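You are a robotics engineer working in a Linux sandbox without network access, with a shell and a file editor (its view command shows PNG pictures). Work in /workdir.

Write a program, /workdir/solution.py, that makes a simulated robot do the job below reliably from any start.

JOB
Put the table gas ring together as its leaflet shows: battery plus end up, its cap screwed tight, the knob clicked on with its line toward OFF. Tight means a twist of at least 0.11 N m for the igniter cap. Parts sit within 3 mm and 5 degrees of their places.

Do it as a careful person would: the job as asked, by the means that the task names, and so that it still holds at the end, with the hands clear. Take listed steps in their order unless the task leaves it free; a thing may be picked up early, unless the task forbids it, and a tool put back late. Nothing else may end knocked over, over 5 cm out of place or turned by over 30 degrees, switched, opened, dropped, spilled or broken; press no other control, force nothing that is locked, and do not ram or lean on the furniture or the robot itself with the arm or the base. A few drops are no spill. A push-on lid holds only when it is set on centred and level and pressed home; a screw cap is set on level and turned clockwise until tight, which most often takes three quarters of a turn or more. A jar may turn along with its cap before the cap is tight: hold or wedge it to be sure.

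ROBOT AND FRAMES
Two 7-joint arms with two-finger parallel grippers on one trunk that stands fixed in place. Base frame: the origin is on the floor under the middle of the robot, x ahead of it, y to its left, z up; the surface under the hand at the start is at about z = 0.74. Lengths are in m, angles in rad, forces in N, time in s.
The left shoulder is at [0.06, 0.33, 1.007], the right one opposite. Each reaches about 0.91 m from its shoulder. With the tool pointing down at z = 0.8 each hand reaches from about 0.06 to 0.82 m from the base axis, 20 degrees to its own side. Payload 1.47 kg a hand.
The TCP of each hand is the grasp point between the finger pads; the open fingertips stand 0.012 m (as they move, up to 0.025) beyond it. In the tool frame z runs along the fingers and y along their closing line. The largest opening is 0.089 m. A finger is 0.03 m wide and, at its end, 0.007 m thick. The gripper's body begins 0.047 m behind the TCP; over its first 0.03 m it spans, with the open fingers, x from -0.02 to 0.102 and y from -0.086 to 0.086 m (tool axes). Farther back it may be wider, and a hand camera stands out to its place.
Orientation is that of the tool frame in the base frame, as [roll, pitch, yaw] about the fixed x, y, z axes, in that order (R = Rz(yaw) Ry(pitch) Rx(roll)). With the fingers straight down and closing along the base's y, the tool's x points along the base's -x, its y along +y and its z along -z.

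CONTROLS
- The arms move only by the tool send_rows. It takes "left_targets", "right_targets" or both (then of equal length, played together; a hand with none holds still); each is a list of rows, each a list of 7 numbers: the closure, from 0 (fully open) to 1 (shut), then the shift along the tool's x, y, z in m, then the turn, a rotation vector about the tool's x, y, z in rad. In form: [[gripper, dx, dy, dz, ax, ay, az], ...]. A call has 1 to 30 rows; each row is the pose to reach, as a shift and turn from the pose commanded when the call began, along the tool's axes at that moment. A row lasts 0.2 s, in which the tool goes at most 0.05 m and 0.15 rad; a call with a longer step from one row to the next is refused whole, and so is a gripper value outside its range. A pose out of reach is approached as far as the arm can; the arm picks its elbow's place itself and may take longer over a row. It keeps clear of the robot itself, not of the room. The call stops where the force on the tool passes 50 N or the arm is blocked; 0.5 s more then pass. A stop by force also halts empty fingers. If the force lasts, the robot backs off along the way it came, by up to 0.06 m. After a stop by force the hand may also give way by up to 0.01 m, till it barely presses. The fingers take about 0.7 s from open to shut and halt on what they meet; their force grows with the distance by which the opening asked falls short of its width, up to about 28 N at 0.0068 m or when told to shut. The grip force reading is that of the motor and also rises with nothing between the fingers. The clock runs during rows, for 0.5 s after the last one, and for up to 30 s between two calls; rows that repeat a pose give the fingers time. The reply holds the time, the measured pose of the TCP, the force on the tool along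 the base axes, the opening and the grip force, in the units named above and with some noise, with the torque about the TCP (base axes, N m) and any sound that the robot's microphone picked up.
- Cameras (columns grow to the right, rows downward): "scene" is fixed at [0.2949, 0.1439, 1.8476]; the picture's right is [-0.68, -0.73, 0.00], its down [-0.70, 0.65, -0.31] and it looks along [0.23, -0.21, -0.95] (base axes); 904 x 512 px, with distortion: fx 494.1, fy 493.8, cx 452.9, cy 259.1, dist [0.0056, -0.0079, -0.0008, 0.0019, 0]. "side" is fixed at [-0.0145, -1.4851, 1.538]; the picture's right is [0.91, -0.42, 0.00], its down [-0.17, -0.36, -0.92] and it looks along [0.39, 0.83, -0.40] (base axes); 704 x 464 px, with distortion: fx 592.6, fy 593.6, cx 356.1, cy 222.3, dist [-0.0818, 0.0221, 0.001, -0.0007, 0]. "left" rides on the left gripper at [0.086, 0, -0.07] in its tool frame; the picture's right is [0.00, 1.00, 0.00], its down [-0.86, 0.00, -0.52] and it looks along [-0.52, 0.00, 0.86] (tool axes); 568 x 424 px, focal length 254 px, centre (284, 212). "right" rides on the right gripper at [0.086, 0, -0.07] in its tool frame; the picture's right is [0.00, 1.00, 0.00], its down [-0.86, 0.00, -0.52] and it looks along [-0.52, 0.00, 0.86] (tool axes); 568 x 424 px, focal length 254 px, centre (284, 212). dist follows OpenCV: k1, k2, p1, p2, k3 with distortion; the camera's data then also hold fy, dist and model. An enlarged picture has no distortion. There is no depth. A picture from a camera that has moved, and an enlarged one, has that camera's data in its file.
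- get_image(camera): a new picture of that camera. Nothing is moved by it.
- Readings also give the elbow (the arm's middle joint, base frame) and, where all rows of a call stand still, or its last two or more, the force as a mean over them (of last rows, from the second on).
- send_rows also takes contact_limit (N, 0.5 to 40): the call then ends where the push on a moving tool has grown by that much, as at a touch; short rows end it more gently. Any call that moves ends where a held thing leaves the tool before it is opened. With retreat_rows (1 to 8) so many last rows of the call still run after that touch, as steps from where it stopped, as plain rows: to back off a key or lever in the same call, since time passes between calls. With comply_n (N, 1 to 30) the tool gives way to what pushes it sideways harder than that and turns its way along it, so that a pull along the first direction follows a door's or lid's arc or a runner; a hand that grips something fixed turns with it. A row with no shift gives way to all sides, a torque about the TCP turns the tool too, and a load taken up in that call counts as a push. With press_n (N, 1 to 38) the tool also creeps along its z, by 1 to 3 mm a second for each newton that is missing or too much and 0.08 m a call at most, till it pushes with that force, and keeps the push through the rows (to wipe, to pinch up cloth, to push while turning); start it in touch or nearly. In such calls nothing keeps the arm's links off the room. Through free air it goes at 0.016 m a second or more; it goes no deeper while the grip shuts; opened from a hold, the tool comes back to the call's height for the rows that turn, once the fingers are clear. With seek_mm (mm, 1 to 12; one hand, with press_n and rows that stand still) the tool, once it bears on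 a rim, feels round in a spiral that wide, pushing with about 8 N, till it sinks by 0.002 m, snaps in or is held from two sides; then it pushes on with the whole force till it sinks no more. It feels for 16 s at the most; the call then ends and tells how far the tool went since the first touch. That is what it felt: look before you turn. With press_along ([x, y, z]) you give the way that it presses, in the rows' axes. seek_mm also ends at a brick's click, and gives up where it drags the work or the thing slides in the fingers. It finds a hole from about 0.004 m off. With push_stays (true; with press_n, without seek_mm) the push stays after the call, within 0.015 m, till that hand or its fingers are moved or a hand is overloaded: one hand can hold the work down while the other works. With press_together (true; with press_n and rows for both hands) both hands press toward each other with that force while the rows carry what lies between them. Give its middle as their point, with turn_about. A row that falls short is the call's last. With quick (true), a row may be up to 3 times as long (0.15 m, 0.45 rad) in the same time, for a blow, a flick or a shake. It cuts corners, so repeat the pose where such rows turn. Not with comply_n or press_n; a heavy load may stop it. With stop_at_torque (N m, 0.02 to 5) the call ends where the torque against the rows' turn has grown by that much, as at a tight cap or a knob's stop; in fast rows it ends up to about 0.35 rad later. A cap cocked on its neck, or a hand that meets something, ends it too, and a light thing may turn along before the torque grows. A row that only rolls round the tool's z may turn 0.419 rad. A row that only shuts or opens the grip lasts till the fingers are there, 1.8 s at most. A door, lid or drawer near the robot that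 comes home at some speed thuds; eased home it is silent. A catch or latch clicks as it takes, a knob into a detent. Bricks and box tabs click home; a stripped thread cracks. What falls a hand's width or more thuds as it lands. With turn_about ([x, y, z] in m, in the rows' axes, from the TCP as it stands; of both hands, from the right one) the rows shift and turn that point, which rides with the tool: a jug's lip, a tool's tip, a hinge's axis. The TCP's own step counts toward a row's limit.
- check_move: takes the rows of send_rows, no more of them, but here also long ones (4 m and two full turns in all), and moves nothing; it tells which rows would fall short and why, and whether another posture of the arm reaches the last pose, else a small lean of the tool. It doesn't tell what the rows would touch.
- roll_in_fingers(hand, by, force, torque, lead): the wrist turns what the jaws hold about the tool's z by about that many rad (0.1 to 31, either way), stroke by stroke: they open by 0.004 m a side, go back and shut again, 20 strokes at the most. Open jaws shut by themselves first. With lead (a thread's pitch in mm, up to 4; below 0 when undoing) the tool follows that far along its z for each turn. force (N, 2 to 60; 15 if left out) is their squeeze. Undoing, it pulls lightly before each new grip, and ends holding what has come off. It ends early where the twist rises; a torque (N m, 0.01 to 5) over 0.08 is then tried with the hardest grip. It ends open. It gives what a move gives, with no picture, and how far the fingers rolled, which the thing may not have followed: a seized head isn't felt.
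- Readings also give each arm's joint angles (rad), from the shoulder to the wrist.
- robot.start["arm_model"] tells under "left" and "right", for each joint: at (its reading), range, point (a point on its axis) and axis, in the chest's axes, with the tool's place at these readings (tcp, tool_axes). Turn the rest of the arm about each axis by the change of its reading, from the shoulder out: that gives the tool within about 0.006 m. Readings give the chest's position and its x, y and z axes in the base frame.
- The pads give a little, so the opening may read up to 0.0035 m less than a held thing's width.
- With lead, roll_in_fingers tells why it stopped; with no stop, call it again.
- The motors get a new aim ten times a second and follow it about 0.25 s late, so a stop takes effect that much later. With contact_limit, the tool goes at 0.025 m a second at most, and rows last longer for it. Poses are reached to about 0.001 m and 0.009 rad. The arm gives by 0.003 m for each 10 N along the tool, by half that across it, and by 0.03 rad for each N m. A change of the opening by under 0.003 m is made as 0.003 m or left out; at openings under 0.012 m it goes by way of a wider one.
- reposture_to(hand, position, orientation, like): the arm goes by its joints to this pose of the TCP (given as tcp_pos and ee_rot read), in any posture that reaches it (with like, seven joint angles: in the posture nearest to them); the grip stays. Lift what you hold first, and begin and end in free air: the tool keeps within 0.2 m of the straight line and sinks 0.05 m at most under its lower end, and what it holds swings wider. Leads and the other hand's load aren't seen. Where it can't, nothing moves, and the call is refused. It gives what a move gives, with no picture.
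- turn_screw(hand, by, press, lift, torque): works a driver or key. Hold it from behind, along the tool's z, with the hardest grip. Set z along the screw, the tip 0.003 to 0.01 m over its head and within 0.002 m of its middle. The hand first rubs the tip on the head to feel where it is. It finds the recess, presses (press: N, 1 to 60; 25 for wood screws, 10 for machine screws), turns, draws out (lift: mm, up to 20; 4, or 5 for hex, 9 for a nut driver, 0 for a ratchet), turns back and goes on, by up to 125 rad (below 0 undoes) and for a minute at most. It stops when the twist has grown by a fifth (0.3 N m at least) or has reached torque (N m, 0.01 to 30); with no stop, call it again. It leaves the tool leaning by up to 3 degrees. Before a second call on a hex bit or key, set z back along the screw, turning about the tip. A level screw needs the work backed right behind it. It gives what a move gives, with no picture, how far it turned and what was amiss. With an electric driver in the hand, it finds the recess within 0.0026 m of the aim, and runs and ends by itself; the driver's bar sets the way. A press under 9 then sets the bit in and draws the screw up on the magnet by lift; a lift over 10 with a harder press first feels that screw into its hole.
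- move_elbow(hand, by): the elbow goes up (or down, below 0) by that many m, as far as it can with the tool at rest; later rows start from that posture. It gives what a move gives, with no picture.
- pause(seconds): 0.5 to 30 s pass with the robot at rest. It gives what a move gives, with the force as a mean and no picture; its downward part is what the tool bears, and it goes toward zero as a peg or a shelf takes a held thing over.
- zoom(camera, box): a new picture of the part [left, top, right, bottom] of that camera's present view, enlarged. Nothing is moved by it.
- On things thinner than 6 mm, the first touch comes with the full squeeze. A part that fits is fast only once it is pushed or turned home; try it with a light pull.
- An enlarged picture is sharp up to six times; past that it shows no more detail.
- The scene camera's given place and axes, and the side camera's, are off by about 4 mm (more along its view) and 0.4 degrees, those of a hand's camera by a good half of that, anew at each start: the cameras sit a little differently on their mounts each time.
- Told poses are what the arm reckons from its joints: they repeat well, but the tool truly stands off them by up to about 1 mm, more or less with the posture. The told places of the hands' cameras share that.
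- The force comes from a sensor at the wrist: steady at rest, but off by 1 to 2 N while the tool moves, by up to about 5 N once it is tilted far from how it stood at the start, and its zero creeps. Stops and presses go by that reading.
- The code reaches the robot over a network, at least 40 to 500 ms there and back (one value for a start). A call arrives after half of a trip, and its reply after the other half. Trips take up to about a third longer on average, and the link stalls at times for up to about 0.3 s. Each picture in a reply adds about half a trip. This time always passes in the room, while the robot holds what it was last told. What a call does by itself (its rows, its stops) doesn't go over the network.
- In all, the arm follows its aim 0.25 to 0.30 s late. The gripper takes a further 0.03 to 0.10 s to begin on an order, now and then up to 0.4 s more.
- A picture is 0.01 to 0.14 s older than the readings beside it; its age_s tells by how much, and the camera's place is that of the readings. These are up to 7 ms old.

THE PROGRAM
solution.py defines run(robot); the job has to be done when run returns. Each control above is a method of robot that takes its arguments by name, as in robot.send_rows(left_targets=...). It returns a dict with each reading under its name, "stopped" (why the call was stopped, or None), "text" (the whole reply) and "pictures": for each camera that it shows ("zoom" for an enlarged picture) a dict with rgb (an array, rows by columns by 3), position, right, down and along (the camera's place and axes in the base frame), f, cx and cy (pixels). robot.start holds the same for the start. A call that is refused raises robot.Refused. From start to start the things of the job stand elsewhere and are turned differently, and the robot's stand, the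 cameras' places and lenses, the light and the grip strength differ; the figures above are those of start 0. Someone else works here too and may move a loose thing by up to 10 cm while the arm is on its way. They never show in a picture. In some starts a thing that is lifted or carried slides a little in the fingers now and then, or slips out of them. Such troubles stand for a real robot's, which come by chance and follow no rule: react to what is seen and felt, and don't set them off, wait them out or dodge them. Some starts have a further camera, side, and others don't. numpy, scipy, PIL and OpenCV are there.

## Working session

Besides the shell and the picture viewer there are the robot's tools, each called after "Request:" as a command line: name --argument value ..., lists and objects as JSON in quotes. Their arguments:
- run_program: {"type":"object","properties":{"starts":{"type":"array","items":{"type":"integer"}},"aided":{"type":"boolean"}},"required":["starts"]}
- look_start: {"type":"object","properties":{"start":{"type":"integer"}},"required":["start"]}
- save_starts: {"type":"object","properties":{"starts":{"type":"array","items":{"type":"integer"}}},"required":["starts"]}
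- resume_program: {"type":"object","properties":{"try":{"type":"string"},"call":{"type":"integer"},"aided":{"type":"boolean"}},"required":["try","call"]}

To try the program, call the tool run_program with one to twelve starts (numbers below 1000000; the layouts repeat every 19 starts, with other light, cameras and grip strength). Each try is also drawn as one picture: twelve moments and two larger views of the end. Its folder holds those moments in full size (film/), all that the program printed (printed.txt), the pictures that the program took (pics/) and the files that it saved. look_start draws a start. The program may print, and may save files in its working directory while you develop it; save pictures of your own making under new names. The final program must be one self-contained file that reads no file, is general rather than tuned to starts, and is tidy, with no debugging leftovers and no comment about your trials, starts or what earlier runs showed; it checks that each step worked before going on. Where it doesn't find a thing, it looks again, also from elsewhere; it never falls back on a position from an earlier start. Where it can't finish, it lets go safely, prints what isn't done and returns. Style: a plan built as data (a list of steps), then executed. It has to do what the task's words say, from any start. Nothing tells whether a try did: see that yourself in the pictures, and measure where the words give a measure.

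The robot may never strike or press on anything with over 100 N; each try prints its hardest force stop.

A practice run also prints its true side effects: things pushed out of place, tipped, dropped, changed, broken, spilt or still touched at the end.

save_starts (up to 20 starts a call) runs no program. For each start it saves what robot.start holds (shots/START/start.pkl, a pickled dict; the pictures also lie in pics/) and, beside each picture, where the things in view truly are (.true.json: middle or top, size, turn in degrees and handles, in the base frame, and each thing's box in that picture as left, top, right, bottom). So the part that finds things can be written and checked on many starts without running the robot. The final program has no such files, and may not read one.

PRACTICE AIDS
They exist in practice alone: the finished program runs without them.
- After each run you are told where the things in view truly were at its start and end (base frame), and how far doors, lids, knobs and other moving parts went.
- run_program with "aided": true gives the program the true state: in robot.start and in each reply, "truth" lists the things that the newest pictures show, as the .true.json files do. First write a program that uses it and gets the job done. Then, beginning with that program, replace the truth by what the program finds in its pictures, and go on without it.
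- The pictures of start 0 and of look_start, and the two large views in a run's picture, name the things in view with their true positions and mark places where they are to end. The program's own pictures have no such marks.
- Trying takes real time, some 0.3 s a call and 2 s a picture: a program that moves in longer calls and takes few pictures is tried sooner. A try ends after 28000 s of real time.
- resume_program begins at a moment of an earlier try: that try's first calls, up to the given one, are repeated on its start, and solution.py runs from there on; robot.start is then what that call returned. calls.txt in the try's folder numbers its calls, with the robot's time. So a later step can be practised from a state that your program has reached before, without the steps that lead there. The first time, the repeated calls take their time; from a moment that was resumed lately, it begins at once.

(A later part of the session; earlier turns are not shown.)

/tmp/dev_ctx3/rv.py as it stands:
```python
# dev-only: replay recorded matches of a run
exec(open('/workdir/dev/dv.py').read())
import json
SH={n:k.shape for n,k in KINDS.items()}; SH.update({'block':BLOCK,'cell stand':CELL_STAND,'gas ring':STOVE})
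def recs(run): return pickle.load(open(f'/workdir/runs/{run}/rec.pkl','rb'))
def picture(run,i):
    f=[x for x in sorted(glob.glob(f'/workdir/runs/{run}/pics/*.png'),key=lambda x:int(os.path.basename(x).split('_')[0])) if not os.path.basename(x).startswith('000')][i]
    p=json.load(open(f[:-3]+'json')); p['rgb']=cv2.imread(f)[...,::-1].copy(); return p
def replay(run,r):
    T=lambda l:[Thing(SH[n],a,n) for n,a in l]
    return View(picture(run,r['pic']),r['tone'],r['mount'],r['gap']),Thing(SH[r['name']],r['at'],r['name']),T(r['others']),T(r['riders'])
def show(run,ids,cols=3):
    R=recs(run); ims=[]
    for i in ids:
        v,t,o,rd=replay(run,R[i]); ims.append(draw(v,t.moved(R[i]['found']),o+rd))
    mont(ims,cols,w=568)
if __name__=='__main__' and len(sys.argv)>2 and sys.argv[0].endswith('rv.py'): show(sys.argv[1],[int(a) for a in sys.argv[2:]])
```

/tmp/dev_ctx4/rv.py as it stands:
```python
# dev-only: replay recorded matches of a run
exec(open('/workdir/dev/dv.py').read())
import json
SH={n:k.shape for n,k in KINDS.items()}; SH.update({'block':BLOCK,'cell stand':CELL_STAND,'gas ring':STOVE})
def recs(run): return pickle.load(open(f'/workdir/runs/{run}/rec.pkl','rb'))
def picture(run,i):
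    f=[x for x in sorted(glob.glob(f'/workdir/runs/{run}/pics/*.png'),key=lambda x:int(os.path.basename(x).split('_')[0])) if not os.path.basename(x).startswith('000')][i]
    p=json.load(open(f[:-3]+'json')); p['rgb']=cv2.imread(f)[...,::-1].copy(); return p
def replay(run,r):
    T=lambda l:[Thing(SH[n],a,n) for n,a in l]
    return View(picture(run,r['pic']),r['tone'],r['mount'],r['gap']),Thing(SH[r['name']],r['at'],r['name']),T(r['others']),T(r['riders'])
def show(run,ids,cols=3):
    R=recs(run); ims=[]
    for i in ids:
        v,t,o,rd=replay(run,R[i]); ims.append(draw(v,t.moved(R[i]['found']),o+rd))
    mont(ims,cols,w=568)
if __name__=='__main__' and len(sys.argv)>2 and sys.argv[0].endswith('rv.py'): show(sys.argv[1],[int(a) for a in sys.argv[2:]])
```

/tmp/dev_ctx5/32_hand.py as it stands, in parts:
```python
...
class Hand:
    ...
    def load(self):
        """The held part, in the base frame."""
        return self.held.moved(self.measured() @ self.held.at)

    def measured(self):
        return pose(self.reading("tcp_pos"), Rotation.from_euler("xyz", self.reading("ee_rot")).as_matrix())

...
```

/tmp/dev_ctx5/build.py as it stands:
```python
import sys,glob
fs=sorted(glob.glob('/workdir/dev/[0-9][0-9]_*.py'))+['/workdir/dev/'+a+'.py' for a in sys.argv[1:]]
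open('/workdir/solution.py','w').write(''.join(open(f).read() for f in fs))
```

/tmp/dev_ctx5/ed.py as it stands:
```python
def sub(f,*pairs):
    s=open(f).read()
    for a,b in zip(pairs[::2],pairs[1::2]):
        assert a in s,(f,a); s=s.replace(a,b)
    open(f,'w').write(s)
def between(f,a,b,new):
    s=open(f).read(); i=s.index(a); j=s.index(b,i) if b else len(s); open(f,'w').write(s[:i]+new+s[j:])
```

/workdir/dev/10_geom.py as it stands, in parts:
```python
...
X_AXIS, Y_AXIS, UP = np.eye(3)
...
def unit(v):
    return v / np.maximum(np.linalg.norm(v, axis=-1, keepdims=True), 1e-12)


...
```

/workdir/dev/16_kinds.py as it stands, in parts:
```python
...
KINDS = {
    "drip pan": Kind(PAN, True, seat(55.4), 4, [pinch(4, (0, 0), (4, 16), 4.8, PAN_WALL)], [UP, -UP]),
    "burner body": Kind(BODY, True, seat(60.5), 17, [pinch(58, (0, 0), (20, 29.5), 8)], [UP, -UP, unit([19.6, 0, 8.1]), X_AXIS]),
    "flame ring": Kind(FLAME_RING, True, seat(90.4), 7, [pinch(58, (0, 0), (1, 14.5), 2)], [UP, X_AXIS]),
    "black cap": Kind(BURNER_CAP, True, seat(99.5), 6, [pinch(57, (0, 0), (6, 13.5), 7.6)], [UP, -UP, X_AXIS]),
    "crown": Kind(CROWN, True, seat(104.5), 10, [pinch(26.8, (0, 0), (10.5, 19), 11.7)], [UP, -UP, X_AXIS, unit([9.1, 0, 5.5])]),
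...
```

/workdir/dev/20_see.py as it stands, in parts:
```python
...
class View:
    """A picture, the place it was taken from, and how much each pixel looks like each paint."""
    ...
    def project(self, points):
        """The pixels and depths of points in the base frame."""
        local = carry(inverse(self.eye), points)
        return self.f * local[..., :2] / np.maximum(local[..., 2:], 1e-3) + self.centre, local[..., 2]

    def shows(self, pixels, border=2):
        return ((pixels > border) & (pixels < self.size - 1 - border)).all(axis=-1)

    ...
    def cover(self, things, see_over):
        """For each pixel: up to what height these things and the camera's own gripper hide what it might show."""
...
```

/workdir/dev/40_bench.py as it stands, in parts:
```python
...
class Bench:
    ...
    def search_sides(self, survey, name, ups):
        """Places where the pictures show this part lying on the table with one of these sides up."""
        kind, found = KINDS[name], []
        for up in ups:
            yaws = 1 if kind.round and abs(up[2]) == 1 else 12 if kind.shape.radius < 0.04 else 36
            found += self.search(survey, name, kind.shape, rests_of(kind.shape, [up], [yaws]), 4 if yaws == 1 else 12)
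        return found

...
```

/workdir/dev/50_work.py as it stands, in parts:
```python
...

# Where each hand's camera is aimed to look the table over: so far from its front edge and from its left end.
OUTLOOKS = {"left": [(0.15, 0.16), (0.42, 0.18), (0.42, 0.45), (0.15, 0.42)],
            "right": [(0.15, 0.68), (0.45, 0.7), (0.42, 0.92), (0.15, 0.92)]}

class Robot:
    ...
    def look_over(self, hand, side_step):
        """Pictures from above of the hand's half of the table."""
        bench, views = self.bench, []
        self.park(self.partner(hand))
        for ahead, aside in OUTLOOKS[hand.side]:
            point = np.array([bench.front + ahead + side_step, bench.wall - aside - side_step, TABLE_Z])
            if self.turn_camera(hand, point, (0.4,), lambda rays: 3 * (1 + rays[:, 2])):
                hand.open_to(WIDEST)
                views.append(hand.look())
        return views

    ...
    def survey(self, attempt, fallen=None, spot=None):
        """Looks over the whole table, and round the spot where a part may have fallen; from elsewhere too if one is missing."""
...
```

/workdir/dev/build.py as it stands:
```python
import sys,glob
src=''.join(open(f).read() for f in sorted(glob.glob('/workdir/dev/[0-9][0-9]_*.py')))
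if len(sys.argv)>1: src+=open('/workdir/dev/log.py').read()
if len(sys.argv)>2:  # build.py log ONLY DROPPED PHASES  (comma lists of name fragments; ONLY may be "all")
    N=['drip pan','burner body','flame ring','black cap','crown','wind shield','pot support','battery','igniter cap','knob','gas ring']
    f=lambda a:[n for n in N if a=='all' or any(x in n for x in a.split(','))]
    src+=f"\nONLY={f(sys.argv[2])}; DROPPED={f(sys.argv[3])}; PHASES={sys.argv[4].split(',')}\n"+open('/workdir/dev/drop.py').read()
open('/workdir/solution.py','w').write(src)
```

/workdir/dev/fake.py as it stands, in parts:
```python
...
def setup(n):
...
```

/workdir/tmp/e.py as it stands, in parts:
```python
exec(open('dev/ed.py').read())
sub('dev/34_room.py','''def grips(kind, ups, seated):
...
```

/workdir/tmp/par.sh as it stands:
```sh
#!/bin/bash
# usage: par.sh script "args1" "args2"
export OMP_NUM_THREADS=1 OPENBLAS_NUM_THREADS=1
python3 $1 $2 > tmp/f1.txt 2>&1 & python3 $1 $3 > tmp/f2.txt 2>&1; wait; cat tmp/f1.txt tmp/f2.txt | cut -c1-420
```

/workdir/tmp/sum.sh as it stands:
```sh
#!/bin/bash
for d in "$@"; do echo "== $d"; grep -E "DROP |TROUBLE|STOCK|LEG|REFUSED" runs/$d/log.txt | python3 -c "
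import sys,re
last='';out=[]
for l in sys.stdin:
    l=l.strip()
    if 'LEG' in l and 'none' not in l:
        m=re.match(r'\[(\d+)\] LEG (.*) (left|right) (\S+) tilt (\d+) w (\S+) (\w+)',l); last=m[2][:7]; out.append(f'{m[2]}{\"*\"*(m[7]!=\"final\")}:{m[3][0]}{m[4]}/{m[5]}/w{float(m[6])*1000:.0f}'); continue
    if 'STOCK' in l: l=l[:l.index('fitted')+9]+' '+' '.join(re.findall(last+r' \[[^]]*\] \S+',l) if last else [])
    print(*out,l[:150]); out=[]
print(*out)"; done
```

```bash
cd /workdir && python3 - <<'E'
exec(open('dev/ed.py').read())
sub('dev/50_work.py','''# Where each hand's camera is aimed to look the table over: so far from its front edge and from its left end.
OUTLOOKS = {"left": [(0.15, 0.16), (0.42, 0.18), (0.42, 0.45), (0.15, 0.42)],
            "right": [(0.15, 0.68), (0.45, 0.7), (0.42, 0.92), (0.15, 0.92)]}''',
'''# How each hand's camera looks the table over: aimed so far from its front edge and from its left end, along this line.
DOWN, LEFTWARD, RIGHTWARD = -UP, unit([0, 0.8, -1]), unit([0, -0.8, -1])
OUTLOOKS = {"left": [(0.15, 0.16, DOWN), (0.42, 0.18, DOWN), (0.42, 0.45, DOWN), (0.15, 0.42, DOWN),
                     (0.15, 0.2, LEFTWARD), (0.15, 0.58, RIGHTWARD)],
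            "right": [(0.15, 0.92, DOWN), (0.42, 0.92, DOWN), (0.45, 0.7, DOWN), (0.15, 0.68, DOWN),
                      (0.15, 0.42, LEFTWARD), (0.15, 0.8, RIGHTWARD)]}''',
'''        for ahead, aside in OUTLOOKS[hand.side]:''','''        for ahead, aside, line in OUTLOOKS[hand.side]:''',
'''lambda rays: 3 * (1 + rays[:, 2])):''','''lambda rays: 6 * (1 - rays @ line)):''')
E
cat > tmp/g.py <<'E'
exec(open('/workdir/dev/fake.py').read())
ims=[]
for n in map(int,sys.argv[1:]):
    r,F=setup(n); B=F.bench; eyes=[]
    def look(s,*a):
        v=View(r.start['pictures'][s.side],s.tone,s.mount,.0888); v.eye=s.measured()@s.mount; eyes.append(v)
    Hand.look=look; F.survey(0)
    x,y=np.meshgrid(B.front+np.arange(0.0,.5,.01),B.wall-np.arange(0,1.05,.01),indexing='ij'); P=np.dstack([x,y,x*0+.76]).reshape(-1,3); N=np.zeros((2,len(P)))
    for v in eyes:
        p,z=v.project(P); ok=v.shows(p,8); c=v.cover([B.stove],False); q=np.clip(p.astype(int),0,v.size-1); ok&=c[q[:,1],q[:,0]]<0
        d=P-v.eye[:3,3]; L=np.linalg.norm(d,axis=1); ok&=L<.62; N[0]+=ok; N[1]+=ok&(-d[:,2]/L<np.cos(.42))
    at=lambda t:N[:,np.linalg.norm(P-t.middle,axis=1).argmin()].astype(int)
    print(n,f't{r.t:.0f}',len(eyes),r.notes,' '.join(f"{t.name[:4]}{at(t)[0]}/{at(t)[1]}" for t in B.loose if t.name in KINDS and t.name!='pot support'))
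    ims.append(cv2.resize(cv2.applyColorMap((np.minimum(N[1],4)*63).reshape(x.shape)[::-1].astype(np.uint8),cv2.COLORMAP_VIRIDIS),None,fx=3,fy=3,interpolation=0))
cv2.imwrite(f'tmp/k{sys.argv[1]}.png',np.hstack(ims))
E
tmp/par.sh tmp/g.py "0 10 13 18" "1 4 7 16"; python3 -c "
import cv2,numpy as np
cv2.imwrite('tmp/m.png',np.vstack([cv2.imread(f'tmp/k{i}.png') for i in range(2)]))"
```

```text
0 t59 12 [] drip4/3 burn8/7 flam7/4 blac4/3 crow7/7 wind4/3 batt4/3 igni4/3 knob6/3
10 t56 12 [] drip4/4 burn7/4 flam6/5 blac6/4 crow6/5 wind5/4 batt5/3 igni5/3 knob7/5
13 t53 12 [] drip4/3 burn5/3 flam5/4 blac6/5 crow4/3 wind6/6 batt4/3 igni5/4 knob6/4
18 t66 12 [] drip4/4 burn5/3 flam7/6 blac4/3 crow5/4 wind5/4 batt5/2 igni4/2 knob6/5
1 t60 12 [] drip4/3 burn6/4 flam6/4 blac4/2 crow5/4 wind4/4 batt4/2 igni4/1 knob6/5
4 t64 12 [] drip3/3 burn7/5 flam6/4 blac8/7 crow5/4 wind6/5 batt6/3 igni6/5 knob8/7
7 t67 12 [] drip5/5 burn6/4 flam6/4 blac5/3 crow6/5 wind5/4 batt7/4 igni6/5 knob6/5
16 t61 12 [] drip5/4 burn5/3 flam5/4 blac4/2 crow4/3 wind5/5 batt6/4 igni5/3 knob5/3
```

View /workdir/tmp/m.png

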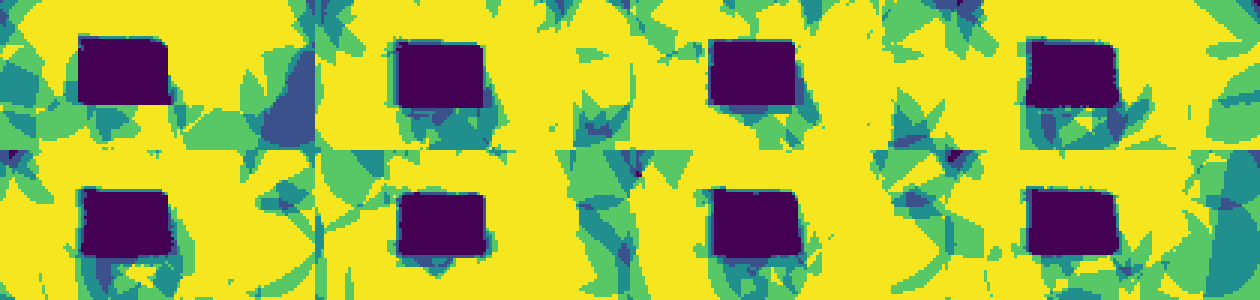

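```bash
cd /workdir && python3 - <<'E'
exec(open('dev/ed.py').read())
sub('dev/40_bench.py','4 if yaws == 1 else 12)','8 if yaws == 1 else 12)')
E
python3 dev/build.py log all supp way,way,lift && python3 -c "import ast;ast.parse(open('solution.py').read())"
```

```text
(no output)
```

Request:
run_program --starts '[76,86,88,89,91,93,94]' --aided true

```text
start 76: the program ran to its end; ended at 1533 s after 743 calls; force stops 0; side effects: none; picture: runs/023_start76/film.png
truly, at the start (base frame, m): drip pan middle [0.674, 0.287, 0.748], turned -119.0 degrees; burner body middle [0.626, -0.274, 0.758], turned 4.0 degrees; brass flame ring middle [0.57, -0.183, 0.747], turned 82.0 degrees; black burner cap middle [0.502, -0.346, 0.747], turned -84.0 degrees; small brass crown middle [0.836, -0.347, 0.751], turned 23.0 degrees; wind shield ring middle [0.478, 0.303, 0.76], turned -15.0 degrees; pot support middle [0.725, -0.184, 0.789], turned -3.0 degrees; pot support middle [0.722, -0.236, 0.789], turned -3.0 degrees; pot support middle [0.72, -0.288, 0.789], turned -3.0 degrees; pot support middle [0.717, -0.34, 0.789], turned -3.0 degrees; battery middle [0.46, -0.25, 0.765], turned 121.0 degrees; igniter cap middle [0.524, 0.191, 0.755], turned -109.0 degrees; gas knob middle [0.444, -0.145, 0.754], turned -164.0 degrees; wooden cell stand middle [0.465, -0.04, 0.75], turned -90.0 degrees; pump head middle [0.486, -0.535, 0.751], turned -90.0 degrees; table gas ring middle [0.641, 0.01, 0.784], turned -90.0 degrees
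truly, at the end (base frame, m): drip pan middle [0.63, 0.039, 0.804], turned -161.0 degrees; burner body middle [0.63, 0.041, 0.819], turned -9.0 degrees; brass flame ring middle [0.63, 0.041, 0.838], turned 128.0 degrees; black burner cap middle [0.63, 0.041, 0.847], turned 25.0 degrees; small brass crown middle [0.63, 0.041, 0.856], turned 163.0 degrees; wind shield ring middle [0.63, 0.038, 0.819], turned -74.0 degrees; pot support middle [0.682, 0.092, 0.835], turned 45.0 degrees; pot support middle [0.681, -0.011, 0.835], turned -45.0 degrees; pot support middle [0.578, -0.011, 0.835], turned -135.0 degrees; pot support middle [0.645, -0.024, 0.817], turned 95.0 degrees; battery middle [0.46, -0.25, 0.765], turned 121.0 degrees; igniter cap middle [0.524, 0.191, 0.755], turned -109.0 degrees; gas knob middle [0.444, -0.145, 0.754], turned -164.0 degrees; pump head middle [0.486, -0.535, 0.751], turned -90.0 degrees; pump head middle [0.486, -0.62, 0.751], turned -90.0 degrees
set the crown in the black cap: the crown slipped out of the fingers
set the crown in the black cap: the crown slipped out of the fingers
set the crown in the black cap: the crown had to be taken into the open first
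stand pot support 4 in a socket, arm inward: the pot support slipped out of the fingers
stand pot support 4 in a socket, arm inward: the pot support is not in sight
stand pot support 4 in a socket, arm inward: no hand gets at the pot support
stand pot support 4 in a socket, arm inward: no hand gets at the pot support
stand pot support 4 in a socket, arm inward: no hand gets at the pot support
stand pot support 4 in a socket, arm inward: no hand gets at the pot support
not done: stand pot support 4 in a socket, arm inward; put the battery in, plus end up; set the igniter cap on; screw the igniter cap tight; set the knob on its shaft, line toward OFF; click the knob on; look the gas ring over

start 86: the program ran to its end; ended at 1865 s after 859 calls; force stops 0; side effects: none; picture: runs/023_start86/film.png
truly, at the start (base frame, m): drip pan middle [0.588, 0.351, 0.748], turned -95.0 degrees; burner body middle [0.52, -0.14, 0.758], turned -91.0 degrees; brass flame ring middle [0.51, -0.251, 0.747], turned 138.0 degrees; black burner cap middle [0.403, -0.173, 0.747], turned -41.0 degrees; small brass crown middle [0.541, -0.383, 0.751], turned -32.0 degrees; wind shield ring middle [0.397, 0.297, 0.76], turned -56.0 degrees; pot support middle [0.619, -0.128, 0.789], turned 7.0 degrees; pot support middle [0.625, -0.18, 0.789], turned 7.0 degrees; pot support middle [0.632, -0.231, 0.789], turned 7.0 degrees; pot support middle [0.639, -0.283, 0.789], turned 7.0 degrees; battery middle [0.325, 0.163, 0.765], turned -75.0 degrees; igniter cap middle [0.343, 0.102, 0.755], turned -146.0 degrees; gas knob middle [0.419, -0.268, 0.754], turned 1.0 degrees; wooden cell stand middle [0.365, 0.01, 0.75], turned -90.0 degrees; table gas ring middle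 [0.541, 0.06, 0.784], turned -90.0 degrees; soap pump middle [0.605, -0.48, 0.824], turned -90.0 degrees
truly, at the end (base frame, m): drip pan middle [0.531, 0.089, 0.804], turned -97.0 degrees; burner body middle [0.53, 0.09, 0.819], turned -47.0 degrees; brass flame ring middle [0.531, 0.091, 0.838], turned 138.0 degrees; black burner cap middle [0.531, 0.091, 0.847], turned 5.0 degrees; small brass crown middle [0.531, 0.092, 0.856], turned 45.0 degrees; wind shield ring middle [0.531, 0.09, 0.819], turned -102.0 degrees; pot support middle [0.581, 0.142, 0.835], turned 45.0 degrees; pot support middle [0.487, -0.169, 0.744], turned -55.0 degrees; pot support middle [0.478, 0.142, 0.835], turned 135.0 degrees; pot support middle [0.479, 0.038, 0.835], turned -135.0 degrees; battery middle [0.325, 0.163, 0.765], turned -75.0 degrees; igniter cap middle [0.319, 0.108, 0.755], turned -129.0 degrees; gas knob middle [0.419, -0.268, 0.754], turned 1.0 degrees; pump head middle [0.386, -0.485, 0.751], turned -90.0 degrees; soap pump middle [0.605, -0.48, 0.824], turned -90.0 degrees; pump head middle [0.386, -0.57, 0.751], turned -90.0 degrees
stand pot support 2 in a socket, arm inward: the pot support slipped out of the fingers
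stand pot support 2 in a socket, arm inward: the pot support met something over its seat
stand pot support 2 in a socket, arm inward: the pot support met something over its seat
stand pot support 4 in a socket, arm inward: no hand gets at the pot support
stand pot support 4 in a socket, arm inward: the pot support had to be taken into the open first
stand pot support 4 in a socket, arm inward: the pot support had to be taken into the open first
stand pot support 4 in a socket, arm inward: the pot support had to be taken into the open first
stand pot support 4 in a socket, arm inward: the pot support had to be taken into the open first
stand pot support 4 in a socket, arm inward: the pot support had to be taken into the open first
not done: stand pot support 4 in a socket, arm inward; put the battery in, plus end up; set the igniter cap on; screw the igniter cap tight; set the knob on its shaft, line toward OFF; click the knob on; look the gas ring over

start 88: the program ran to its end; ended at 934 s after 511 calls; force stops 0; side effects: none; picture: runs/023_start88/film.png
truly, at the start (base frame, m): drip pan middle [0.564, 0.379, 0.748], turned 108.0 degrees; burner body middle [0.473, -0.11, 0.758], turned -97.0 degrees; brass flame ring middle [0.367, -0.122, 0.747], turned -138.0 degrees; black burner cap middle [0.702, -0.2, 0.747], turned -50.0 degrees; small brass crown middle [0.389, -0.321, 0.751], turned -123.0 degrees; wind shield ring middle [0.356, 0.417, 0.76], turned 125.0 degrees; pot support middle [0.576, -0.075, 0.789], turned 5.0 degrees; pot support middle [0.581, -0.126, 0.789], turned 5.0 degrees; pot support middle [0.586, -0.178, 0.789], turned 5.0 degrees; pot support middle [0.591, -0.23, 0.789], turned 5.0 degrees; battery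 middle [0.314, 0.063, 0.765], turned 72.0 degrees; igniter cap middle [0.347, -0.038, 0.755], turned 21.0 degrees; gas knob middle [0.417, -0.239, 0.754], turned 30.0 degrees; soap pump middle [0.605, -0.43, 0.824], turned -90.0 degrees; table gas ring middle [0.541, 0.11, 0.784], turned -90.0 degrees; pump head middle [0.386, -0.435, 0.751], turned -90.0 degrees
truly, at the end (base frame, m): drip pan middle [0.531, 0.14, 0.804], turned -177.0 degrees; burner body middle [0.53, 0.14, 0.819], turned -94.0 degrees; brass flame ring middle [0.53, 0.14, 0.838], turned -125.0 degrees; black burner cap middle [0.53, 0.14, 0.847], turned -49.0 degrees; small brass crown middle [0.53, 0.14, 0.856], turned -168.0 degrees; wind shield ring middle [0.53, 0.139, 0.819], turned 63.0 degrees; pot support middle [0.581, 0.192, 0.835], turned 45.0 degrees; pot support middle [0.479, 0.192, 0.835], turned 135.0 degrees; pot support middle [0.479, 0.088, 0.835], turned -135.0 degrees; pot support middle [0.582, 0.089, 0.835], turned -45.0 degrees; battery middle [0.582, 0.006, 0.821], turned 85.0 degrees; igniter cap middle [0.582, 0.006, 0.835], turned -127.0 degrees; gas knob middle [0.478, 0.006, 0.812], turned -90.0 degrees; pump head middle [0.386, -0.435, 0.751], turned -90.0 degrees; pump head middle [0.386, -0.52, 0.751], turned -90.0 degrees; soap pump middle [0.605, -0.43, 0.824], turned -90.0 degrees
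lay the drip pan round the jet: the fingers missed the drip pan
stand pot support 4 in a socket, arm inward: the pot support slipped out of the fingers
the gas ring is put together

start 89: the program ran to its end; ended at 949 s after 479 calls; force stops 0; side effects: none; picture: runs/023_start89/film.png
truly, at the start (base frame, m): drip pan middle [0.586, 0.394, 0.748], turned -94.0 degrees; burner body middle [0.323, -0.04, 0.758], turned -88.0 degrees; brass flame ring middle [0.401, -0.321, 0.747], turned -175.0 degrees; black burner cap middle [0.502, -0.339, 0.747], turned -23.0 degrees; small brass crown middle [0.602, -0.326, 0.751], turned 119.0 degrees; wind shield ring middle [0.403, 0.375, 0.76], turned -162.0 degrees; pot support middle [0.555, -0.09, 0.789], turned 0.0 degrees; pot support middle [0.555, -0.142, 0.789], turned 0.0 degrees; pot support middle [0.555, -0.194, 0.789], turned 0.0 degrees; pot support middle [0.555, -0.246, 0.789], turned 0.0 degrees; battery middle [0.264, 0.045, 0.765], turned -149.0 degrees; igniter cap middle [0.274, 0.313, 0.755], turned -180.0 degrees; gas knob middle [0.392, -0.131, 0.754], turned -124.0 degrees; table gas ring middle [0.491, 0.11, 0.784], turned -90.0 degrees; wooden cell stand middle [0.315, 0.06, 0.75], turned -90.0 degrees; gas ring leaflet middle [0.737, 0.073, 0.873], turned -87.0 degrees
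truly, at the end (base frame, m): drip pan middle [0.481, 0.14, 0.804], turned 102.0 degrees; burner body middle [0.48, 0.14, 0.819], turned -133.0 degrees; brass flame ring middle [0.48, 0.141, 0.838], turned -60.0 degrees; black burner cap middle [0.48, 0.14, 0.847], turned -21.0 degrees; small brass crown middle [0.48, 0.14, 0.856], turned 134.0 degrees; wind shield ring middle [0.48, 0.14, 0.819], turned 169.0 degrees; pot support middle [0.429, 0.192, 0.835], turned 135.0 degrees; pot support middle [0.532, 0.191, 0.835], turned 45.0 degrees; pot support middle [0.532, 0.089, 0.835], turned -45.0 degrees; pot support middle [0.429, 0.088, 0.835], turned -135.0 degrees; battery middle [0.532, 0.006, 0.821], turned 150.0 degrees; igniter cap middle [0.532, 0.006, 0.835], turned -173.0 degrees; gas knob middle [0.428, 0.006, 0.812], turned -89.0 degrees; soap pump middle [0.555, -0.43, 0.824], turned -90.0 degrees; soap pump middle [0.555, -0.49, 0.824], turned -90.0 degrees; pump head middle [0.336, -0.435, 0.751], turned -90.0 degrees
stand pot support 4 in a socket, arm inward: the pot support slipped out of the fingers
the gas ring is put together

start 91: the program ran to its end; ended at 742 s after 446 calls; force stops 0; side effects: none; picture: runs/023_start91/film.png
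truly, at the start (base frame, m): drip pan middle [0.516, 0.326, 0.748], turned 86.0 degrees; burner body middle [0.293, -0.318, 0.758], turned -158.0 degrees; brass flame ring middle [0.348, -0.212, 0.747], turned -26.0 degrees; black burner cap middle [0.679, -0.221, 0.747], turned -127.0 degrees; small brass crown middle [0.457, -0.425, 0.751], turned -102.0 degrees; wind shield ring middle [0.318, 0.343, 0.76], turned -154.0 degrees; pot support middle [0.559, -0.138, 0.789], turned 1.0 degrees; pot support middle [0.56, -0.19, 0.789], turned 1.0 degrees; pot support middle [0.561, -0.242, 0.789], turned 1.0 degrees; pot support middle [0.562, -0.294, 0.789], turned 1.0 degrees; battery middle [0.291, 0.214, 0.765], turned 119.0 degrees; igniter cap middle [0.303, -0.116, 0.755], turned 2.0 degrees; gas knob middle [0.448, -0.33, 0.754], turned -37.0 degrees; table gas ring middle [0.491, 0.06, 0.784], turned -90.0 degrees; wooden drying block middle [0.566, -0.216, 0.754], turned -89.0 degrees; wooden cell stand middle [0.315, 0.01, 0.75], turned -90.0 degrees
truly, at the end (base frame, m): drip pan middle [0.481, 0.089, 0.804], turned 27.0 degrees; burner body middle [0.48, 0.09, 0.819], turned 171.0 degrees; brass flame ring middle [0.48, 0.09, 0.838], turned 22.0 degrees; black burner cap middle [0.48, 0.09, 0.847], turned -113.0 degrees; small brass crown middle [0.48, 0.09, 0.856], turned -87.0 degrees; wind shield ring middle [0.481, 0.09, 0.819], turned -154.0 degrees; pot support middle [0.428, 0.039, 0.835], turned -135.0 degrees; pot support middle [0.428, 0.141, 0.835], turned 135.0 degrees; pot support middle [0.532, 0.141, 0.835], turned 45.0 degrees; pot support middle [0.531, 0.038, 0.835], turned -45.0 degrees; battery middle [0.531, -0.043, 0.821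], turned 58.0 degrees; igniter cap middle [0.532, -0.044, 0.835], turned 142.0 degrees; gas knob middle [0.428, -0.044, 0.812], turned -89.0 degrees; soap pump middle [0.555, -0.48, 0.824], turned -90.0 degrees; soap pump middle [0.555, -0.54, 0.824], turned -90.0 degrees; pump head middle [0.336, -0.485, 0.751], turned -90.0 degrees
stand pot support 3 in a socket, arm inward: the pot support slipped out of the fingers
the gas ring is put together

start 93: the program ran to its end; ended at 1122 s after 593 calls; force stops 0; side effects: none; picture: runs/023_start93/film.png
truly, at the start (base frame, m): drip pan middle [0.609, 0.251, 0.748], turned -82.0 degrees; burner body middle [0.419, -0.192, 0.758], turned -3.0 degrees; brass flame ring middle [0.367, -0.279, 0.747], turned 108.0 degrees; black burner cap middle [0.447, -0.393, 0.747], turned -173.0 degrees; small brass crown middle [0.468, -0.475, 0.751], turned -17.0 degrees; wind shield ring middle [0.391, 0.301, 0.76], turned -81.0 degrees; pot support middle [0.561, -0.182, 0.789], turned -4.0 degrees; pot support middle [0.557, -0.234, 0.789], turned -4.0 degrees; pot support middle [0.553, -0.286, 0.789], turned -4.0 degrees; pot support middle [0.549, -0.337, 0.789], turned -4.0 degrees; battery middle [0.329, 0.078, 0.765], turned 124.0 degrees; igniter cap middle [0.39, 0.059, 0.755], turned 86.0 degrees; gas knob middle [0.312, -0.148, 0.754], turned 96.0 degrees; table gas ring middle [0.541, 0.01, 0.784], turned -90.0 degrees; wooden cell stand middle [0.365, -0.04, 0.75], turned -90.0 degrees; wooden drying block middle [0.56, -0.26, 0.754], turned -94.0 degrees
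truly, at the end (base frame, m): drip pan middle [0.531, 0.039, 0.804], turned -130.0 degrees; burner body middle [0.53, 0.04, 0.819], turned 41.0 degrees; brass flame ring middle [0.53, 0.04, 0.838], turned -173.0 degrees; black burner cap middle [0.53, 0.041, 0.847], turned -177.0 degrees; small brass crown middle [0.53, 0.04, 0.856], turned 77.0 degrees; wind shield ring middle [0.531, 0.04, 0.819], turned 177.0 degrees; pot support middle [0.581, -0.011, 0.835], turned -45.0 degrees; pot support middle [0.478, 0.091, 0.835], turned 135.0 degrees; pot support middle [0.479, -0.012, 0.835], turned -135.0 degrees; pot support middle [0.582, 0.091, 0.835], turned 45.0 degrees; battery middle [0.582, -0.093, 0.821], turned 133.0 degrees; igniter cap middle [0.582, -0.094, 0.835], turned 99.0 degrees; gas knob middle [0.478, -0.094, 0.812], turned -89.0 degrees; pump head middle [0.386, -0.535, 0.751], turned -90.0 degrees; soap pump middle [0.605, -0.53, 0.824], turned -90.0 degrees; screw collar middle [0.485, -0.535, 0.749], turned -90.0 degrees
stand the wind shield in the drip pan: the wind shield slipped out of the fingers
stand pot support 1 in a socket, arm inward: the pot support slipped out of the fingers
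stand pot support 2 in a socket, arm inward: the pot support met something over its seat
setting a part aside: there is no place for the pot support
the gas ring is put together

start 94: the program ran to its end; ended at 864 s after 500 calls; force stops 0; side effects: none; picture: runs/023_start94/film.png
truly, at the start (base frame, m): drip pan middle [0.659, 0.417, 0.748], turned -92.0 degrees; burner body middle [0.511, -0.115, 0.758], turned -176.0 degrees; brass flame ring middle [0.506, -0.249, 0.747], turned -151.0 degrees; black burner cap middle [0.419, -0.099, 0.747], turned -110.0 degrees; small brass crown middle [0.476, -0.346, 0.751], turned -47.0 degrees; wind shield ring middle [0.476, 0.387, 0.76], turned -97.0 degrees; pot support middle [0.684, -0.112, 0.789], turned -8.0 degrees; pot support middle [0.676, -0.164, 0.789], turned -8.0 degrees; pot support middle [0.669, -0.215, 0.789], turned -8.0 degrees; pot support middle [0.661, -0.267, 0.789], turned -8.0 degrees; battery middle [0.417, 0.157, 0.765], turned -51.0 degrees; igniter cap middle [0.385, 0.216, 0.755], turned 1.0 degrees; gas knob middle [0.416, -0.216, 0.754], turned 164.0 degrees; wooden cell stand middle [0.415, 0.06, 0.75], turned -90.0 degrees; pump head middle [0.436, -0.435, 0.751], turned -90.0 degrees; soap pump middle [0.655, -0.43, 0.824], turned -90.0 degrees
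truly, at the end (base frame, m): drip pan middle [0.581, 0.14, 0.804], turned -97.0 degrees; burner body middle [0.58, 0.14, 0.819], turned -171.0 degrees; brass flame ring middle [0.58, 0.14, 0.838], turned -180.0 degrees; black burner cap middle [0.58, 0.14, 0.847], turned -75.0 degrees; small brass crown middle [0.579, 0.14, 0.856], turned -78.0 degrees; wind shield ring middle [0.581, 0.14, 0.819], turned -144.0 degrees; pot support middle [0.528, 0.191, 0.835], turned 135.0 degrees; pot support middle [0.631, 0.088, 0.835], turned -45.0 degrees; pot support middle [0.631, 0.191, 0.835], turned 45.0 degrees; pot support middle [0.529, 0.088, 0.835], turned -135.0 degrees; battery middle [0.631, 0.006, 0.821], turned -99.0 degrees; igniter cap middle [0.632, 0.006, 0.835], turned 135.0 degrees; gas knob middle [0.528, 0.006, 0.812], turned -90.0 degrees; pump head middle [0.436, -0.435, 0.751], turned -90.0 degrees; pump head middle [0.436, -0.52, 0.751], turned -90.0 degrees; soap pump middle [0.655, -0.43, 0.824], turned -90.0 degrees
stand pot support 3 in a socket, arm inward: the pot support slipped out of the fingers
set the knob on its shaft, line toward OFF: the knob slipped out of the fingers
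the gas ring is put together
```

```bash
cd /workdir; sed -i 's/grep -E "DROP |TROUBLE|STOCK|LEG|REFUSED" runs\/$d\/log.txt/grep -E "DROP |TROUBLE|STOCK|LEG" runs\/$d\/log.txt | grep -v "arm refused"/' tmp/sum.sh; tmp/sum.sh 023_start76 023_start86 023_start93 | cut -c1-330; grep -h -m1 STOCK runs/023_*/log.txt | cut -c1-50
```

```text
== 023_start76
[57] STOCK missing [] 102 s fitted 0  
drip pan:l1.4/10/w4 burner body:r0.1/0/w58 flame ring:r1.0/0/w58 black cap:r1.3/0/w57 crown:r3.6/29/w27 [266] TROUBLE the crown slipped out of the fingers
[346] STOCK missing [] 52 s fitted 4  crown [864, -315, 751] -1.00;
[346] LEG none
[392] TROUBLE the crown slipped out of the fingers
[465] STOCK missing [] 90 s fitted 4  crown [854, -353, 751] -1.00;
[465] LEG none
[528] TROUBLE the crown had to be taken into the open first
[612] STOCK missing [] 80 s fitted 4  crown [468, 52, 751] -1.00;
crown*:l7.8/59/w27 crown*:r4.1/33/w27 crown:r0.9/0/w27 wind shield:l1.4/0/w4 pot support:r1.9/17/w8 pot support:r1.2/17/w8 pot support:r0.5/2/w8 pot support:r0.4/2/w8 [939] DROP pot support [650. -28. 923.]
[942] TROUBLE the pot support slipped out of the fingers
[1016] STOCK missing ['pot support'] 56 s fitted 9  
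[1112] STOCK missing ['pot support'] 92 s fitted 9  
[1112] TROUBLE the pot support is not in sight
[1212] STOCK missing [] 46 s fitted 9  pot sup [645, -23, 814] 0.44;
[1212] LEG none
[1212] TROUBLE no hand gets at the pot support
[1309] STOCK missing [] 46 s fitted 9  pot sup [645, -23, 814] 0.43;
[1309] LEG none
[1309] TROUBLE no hand gets at the pot support
[1403] STOCK missing [] 45 s fitted 9  pot sup [645, -23, 815] 0.45;
[1403] LEG none
[1403] TROUBLE no hand gets at the pot support
[1497] STOCK missing [] 41 s fitted 9  pot sup [645, -23, 816] 0.49;
[1497] LEG none
[1497] TROUBLE no hand gets at the pot support

== 023_start86
[50] STOCK missing [] 95 s fitted 0  
drip pan:l1.5/10/w4 burner body:l0.1/0/w58 flame ring:r1.1/0/w58 black cap:l1.0/0/w57 crown:r1.1/0/w27 wind shield:l1.8/0/w4 pot support:l1.0/17/w8 pot support:r0.6/2/w8 [409] DROP pot support [481.  33. 886.]
[411] TROUBLE the pot support slipped out of the fingers
[487] STOCK missing ['pot support'] 181 s fitted 7  pot sup [639, -284, 787] 1.00; pot sup [633, -232, 787] 1.00;
[584] STOCK missing ['pot support'] 194 s fitted 7  pot sup [639, -284, 787] 1.00; pot sup [632, -232, 787] 1.00;
pot support:r0.8/2/w8 [649] TROUBLE the pot support met something over its seat
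[722] STOCK missing ['pot support'] 61 s fitted 7  pot sup [632, -232, 788] 1.00; pot sup [500, -170, 748] 0.60;
[816] STOCK missing ['pot support'] 123 s fitted 7  pot sup [632, -232, 788] 1.00; pot sup [500, -170, 748] 0.60;
pot support:r0.9/2/w8 [877] TROUBLE the pot support met something over its seat
[960] STOCK missing ['pot support'] 63 s fitted 7  pot sup [500, -170, 748] 0.60; pot sup [499, -373, 748] 0.60;
[1056] STOCK missing [] 89 s fitted 7  pot sup [499, -373, 748] 0.60; pot sup [500, -171, 748] 0.60; pot sup [605, 159, 744] 0.00;
pot support:r2.2/53/w8 pot support:l1.9/8/w8 [1179] LEG none
[1179] TROUBLE no hand gets at the pot support
[1259] STOCK missing [] 45 s fitted 9  pot sup [369, 127, 744] 0.00;
[1259] LEG none
[1326] TROUBLE the pot support had to be taken into the open first
[1396] STOCK missing [] 51 s fitted 9  pot sup [482, -182, 744] -0.00;
[1396] LEG none
[1463] TROUBLE the pot support had to be taken into the open first
[1538] STOCK missing [] 52 s fitted 9  pot sup [554, 324, 744] 0.00;
[1538] LEG none
[1602] TROUBLE the pot support had to be taken into the open first
[1660] STOCK missing [] 52 s fitted 9  pot sup [487, -171, 744] 0.00;
[1660] LEG none
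[1725] TROUBLE the pot support had to be taken into the open first
[1797] STOCK missing [] 47 s fitted 9  pot sup [553, 323, 744] 0.00;
[1797] LEG none
[1857] TROUBLE the pot support had to be taken into the open first

== 023_start93
[51] STOCK missing [] 90 s fitted 0  
drip pan:l1.4/10/w4 burner body:l0.2/0/w58 flame ring:l1.3/0/w58 black cap:r1.6/0/w57 crown:r2.1/15/w27 wind shield:l2.2/0/w4 [284] TROUBLE the wind shield slipped out of the fingers
[354] STOCK missing [] 65 s fitted 5  wind sh [442, 208, 760] 1.00;
wind shield:l1.4/0/w4 pot support:l1.2/17/w8 [449] DROP pot support [536. -97. 913.]
[452] TROUBLE the pot support slipped out of the fingers
[518] STOCK missing [] 116 s fitted 6  pot sup [550, -337, 786] 1.00; pot sup [558, -233, 786] 1.00; pot sup [553, -286, 786] 1.00; pot sup [448, -256
pot support:l1.9/17/w8 pot support:r0.9/2/w8 [619] TROUBLE the pot support met something over its seat
[627] TROUBLE there is no place for the pot support
[696] STOCK missing [] 67 s fitted 8  pot sup [549, -338, 785] 1.00; pot sup [448, -257, 744] 0.00;
pot support:r0.5/2/w8 pot support*:l10.2/0/w14 pot support:l7.8/45/w67 battery:l1.0/0/w14 igniter cap*:l4.0/15/w30 igniter cap:l3.4/45/w30 knob:l0.6/0/w12
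[57] STOCK missing [] 102 s fitted 0 flame r [570,
[50] STOCK missing [] 95 s fitted 0 flame r [511, 
[50] STOCK missing [] 102 s fitted 0 flame r [367,
[52] STOCK missing [] 102 s fitted 0 flame r [401,
[47] STOCK missing [] 108 s fitted 0 igniter [303,
[51] STOCK missing [] 90 s fitted 0 igniter [390, 
[46] STOCK missing [] 94 s fitted 0 flame r [506, 
```

```bash
cd /workdir && grep -m1 -B24 -A14 "met something over" runs/023_start93/log.txt | grep -v "gas ring" | cut -c1-190; echo ....; grep -B22 "met something over" runs/023_start86/log.txt | grep -v "gas ring\|repo" | cut -c1-190;  grep -h -m1 STOCK runs/023_start{86,93}/log.txt | grep -o "pot sup[^;]*;\|block[^;]*;" | tr '\n' ' '
```

```text
[585]   #320 repo l [ 470.3  100.  1167.7] F [ 0.4  0.5 -1.4] g 17.5  
[587]   #321 repo l [ 424.8  160.5 1167.5] F [ 0.4  1.2 -0.9] g 17.5  
[589]   #322 repo l [ 380.2  219.5 1167.8] F [ 0.3  0.3 -1. ] g 17.5  
[590]   #323 repo l [ 380.4  219.6 1129.7] F [-0.1  0.3 -0.7] g 17.5  
[594]   #324 repo r [ 487.8 -231.7  942.4] F [ 0.2 -0.2 -0.2] g 88.4  
[597]   #325 repo r [ 565.9 -286.3  877.7] F [ 0.  -0.7 -0.2] g 88.4  
[598]   #326 send r [ 565.9 -286.4  877.7] F [-0.1 -0.9 -0.2] g 22.4  
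[598]      see148x1 pot support 0.55 98 moved [ 0.7 -0.4 -0.   0.   0.  -0.4] ERR [ 1.2 -0.8 -2.7] tilt 3/2.7
[598]      see149x1 pot support 0.65 134 moved [ 0.1 -1.6  0.  -0.  -0.  -1.1] ERR [ 0.9 -1.  -2.6] tilt 3/2.6
[598]      see150x1 pot support 0.92 85 moved [-1.3 -0.8 -0.   0.  -0.  -0.2] ERR [ 0.1 -0.1  0. ] tilt 90/90.0
[600]   #328 send r [ 566.5 -287.5  877.7] F [ 0.  -0.8 -0.3] g 22.4  
[602]   #329 send r [ 565.7 -286.5  832.9] F [-0.2 -0.5  0. ] g 22.4 {'contact_limit': 5.0} 
[603]   #330 send r [ 565.6 -286.7  832.5] F [ 0.1 -0.4  0. ] g 7.9  
[605]   #331 send r [ 565.3 -286.9  857.4] F [ 1.3 -1.1 -0.8] g 7.9  
[606]   #332 send r [ 564.8 -286.4  877. ] F [ 0.1 -0.8 -1.2] g 7.9  
[610]   #333 repo r [468.3 -21.8 933.9] F [ 0.2 -0.6 -1. ] g 7.9  
[612]   #334 repo l [ 382.4  157.4 1037.4] F [0.1 1.  0.6] g 17.5  
[615]   #335 repo l [384.4  95.5 944.2] F [-0.3  0.4  1.8] g 17.5  
[615]      see153x2 pot support 0.18 228 moved [ 1.9  1.9 -0.7  0.9 -0.9  0. ] ERR [-1.2 -0.  17.6] tilt 5/0.0
[615]      see154x2 pot support 0.24 177 moved [ 3.   3.1 11.7  0.7 -0.7  0. ] ERR [-0.   1.3 29.9] tilt 5/0.0
[615]      see155x2 pot support 0.21 182 moved [-0.2 -0.2 -0.2  0.1 -0.1  0. ] ERR [-0.2  1.1 30. ] tilt 5/0.0
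[619]   #338 send r [468.2 -22.8 902.5] F [-0.1 -0.7  0.4] g 7.9 {'contact_limit': 5.0} stopped in row 5 (right hand): TOUCH; the commanded pose now lies on the row's line, as far along as t
[619] TROUBLE the pot support met something over its seat
[621]   #339 send r [468.  -23.2 942.7] F [ 0.  -0.8 -1.2] g 7.9 {'contact_limit': 10.0} 
[624]   #340 repo l [ 382.5  158.2 1037.2] F [0.2 0.7 1. ] g 17.5  
[627]   #341 repo l [ 380.1  220.6 1130.8] F [ 0.   0.1 -0.5] g 17.5  
[627] TROUBLE there is no place for the pot support
[630]   #342 send r [467.7 -23.6 900.7] F [-0.2 -0.8  0.1] g 7.9 {'contact_limit': 5.0} stopped in row 8 (right hand): TOUCH; the commanded pose now lies on the row's line, as far along as t
[631]   #343 send r [467.7 -23.6 900.7] F [ 0.4 -0.4 -0.1] g 16.8  
[632]   #344 send r [467.4 -23.5 950.7] F [ 0.1 -0.7 -0.2] g 16.8  
[635]   #345 repo r [ 340.2 -449.3 1130. ] F [ 0.2 -0.5 -0.2] g 16.8  
[637]   #346 repo l [ 380.7  278.2 1043.9] F [ 0.   0.5 -0.5] g 17.5  
[638]   #347 send l [ 380.7  278.  1043.9] F [ 0.2  0.3 -0.5] g 88.8  
[641]   #349 repo l [ 296.9   26.2 1145.1] F [ 0.1  0.9 -0.7] g 88.8  
[644]   #350 repo l [621.  125.4 934.4] F [ 0.3  1.  -0.1] g 88.8  
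[645]   #351 repo l [ 649.8  257.8 1044.5] F [ 0.   0.3 -0.3] g 88.8  
[647]   #353 repo l [ 636.1   63.6 1048.7] F [0.1 0.4 0.3] g 88.8  
....
[623]   #313 send r [ 650.9 -283.2  877.7] F [-0.2  1.  -0.7] g 22.0  
[623]      see145x1 pot support 0.51 100 moved [-0.7  0.7  0.  -0.  -0.   0.2] ERR [-0.2 -0.2 -1.7] tilt 3/2.6
[623]      see146x1 pot support 0.57 136 moved [-0.3  1.  -0.   0.   0.   0.6] ERR [ 0.2 -0.5 -1.8] tilt 3/2.5
[625]   #315 send r [ 650.8 -281.4  877.8] F [-0.6  0.5 -0.6] g 22.0  
[628]   #316 send r [ 651.9 -281.4  833.8] F [-0.2  0.6 -0.5] g 22.0 {'contact_limit': 5.0} 
[630]   #317 send r [ 650.8 -281.4  833.8] F [-0.3  0.3 -0.5] g 8.0  
[631]   #318 send r [ 650.  -281.6  858.4] F [-0.5  0.8 -1.9] g 8.0  
[633]   #319 send r [ 650.1 -282.2  879.1] F [-0.7  0.6 -1.5] g 8.0  
[645]      see149x2 pot support 0.74 272 moved [ 0.2  0.2  0.6 -0.4  0.4  0. ] ERR [ 0.5 -0.9 -0.7] tilt 1/0.0
[645]      see150x2 pot support 0.74 269 moved [ 0.1  0.1  0.7 -0.5  0.5  0. ] ERR [ 0.6 -0.8 -0.6] tilt 1/0.0
[649]   #329 send r [467.9  27.5 909.8] F [-0.1  1.1 -1.5] g 8.0 {'contact_limit': 5.0} stopped in row 4 (right hand): TOUCH; the commanded pose now lies on the row's line, as far along as t
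[649] TROUBLE the pot support met something over its seat
--
[816] STOCK missing ['pot support'] 123 s fitted 7 knob [420, -268, 754] 1.00; igniter [344, 102, 755] 0.00; battery [325, 163, 765] 1.00; block [634, -205, 753] 1.00; pot sup [632, -232, 78
[816] LEG pot support right 0.9 tilt 2 w 0.008 final [459.  18. 795.] 1 s
[855]   #411 send r [ 643.8 -230.5  879.7] F [-0.4  1.  -0.4] g 22.0  
[855]      see151x1 pot support 0.53 99 moved [-0.3 -0.5 -0.1 -0.   0.  -0. ] ERR [-0.4 -1.2 -1.3] tilt 3/2.6
[855]      see152x1 pot support 0.89 42 moved [-0.8 -1.3 -0.   0.  -0.   0.5] ERR [-0.1 -1.2 -0.1] tilt 52/53.0
[856]   #413 send r [ 643.7 -230.5  879.7] F [-0.6  1.1 -0.6] g 22.0  
[859]   #414 send r [ 643.7 -230.7  833.7] F [-0.2  0.8 -0.3] g 21.6 {'contact_limit': 5.0} 
[860]   #415 send r [ 643.7 -230.6  833.9] F [-0.2  1.  -0.3] g 8.0  
[862]   #416 send r [ 642.8 -231.3  859.6] F [-0.5  0.6 -1.6] g 8.0  
[863]   #417 send r [ 642.7 -230.6  879.8] F [-0.5  0.5 -1.5] g 8.0  
[873]      see155x2 pot support 0.7 282 moved [ 0.3  0.3 -0.2 -0.3  0.3  0. ] ERR [ 0.5 -1.5 -1.5] tilt 1/0.0
[873]      see156x2 pot support 0.72 281 moved [ 0.2  0.2  0.  -0.5  0.5  0. ] ERR [ 0.6 -1.4 -1.4] tilt 1/0.0
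[877]   #424 send r [467.7  27.3 909.6] F [-0.5  0.1 -0.1] g 8.0 {'contact_limit': 5.0} stopped in row 4 (right hand): TOUCH; the commanded pose now lies on the row's line, as far along as t
[877] TROUBLE the pot support met something over its seat
block [635, -206, 753] 1.00; pot sup [640, -284, 788] 1.00; pot sup [619, -129, 788] 1.00; pot sup [633, -232, 788] 1.00; pot sup [626, -181, 788] 1.00; block [561, -260, 753] 1.00; pot sup [550, -337, 788] 1.00; pot sup [562, -181, 787] 1.00; pot sup [554, -285, 787] 1.00; pot sup [558, -233, 787] 1.00; 
```

```bash
cd /workdir && python3 dev/rv.py 023_start93 154 && cp tmp/m.png tmp/k0.png && python3 dev/rv.py 023_start86 149 && cp tmp/m.png tmp/k1.png && python3 -c "
import cv2,numpy as np
cv2.imwrite('tmp/m.png',np.vstack([cv2.imread(f'tmp/k{i}.png') for i in range(2)]))"; python3 - <<'E'
import pickle,numpy as np
for run,i in (('023_start93',154),('023_start86',149)):
    r=pickle.load(open(f'/workdir/runs/{run}/rec.pkl','rb'))[i]
    print([(np.round(t['centre'],3).tolist(),t.get('tilt'),t.get('yaw')) for t in r['truth'] if t['name']=='pot support'])
E
```

```text
[([0.447, -0.257, 0.744], 90, 139.0), ([0.478, 0.091, 0.835], 3, 135.0), ([0.48, -0.01, 0.87], 5, -134.0), ([0.548, -0.337, 0.789], 3, -4.0)]
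[([0.581, 0.142, 0.835], 3, 45.0), ([0.494, 0.044, 0.841], 25, -132.0), ([0.632, -0.231, 0.789], 3, 7.0), ([0.478, 0.037, 0.889], 1, -135.0)]
```

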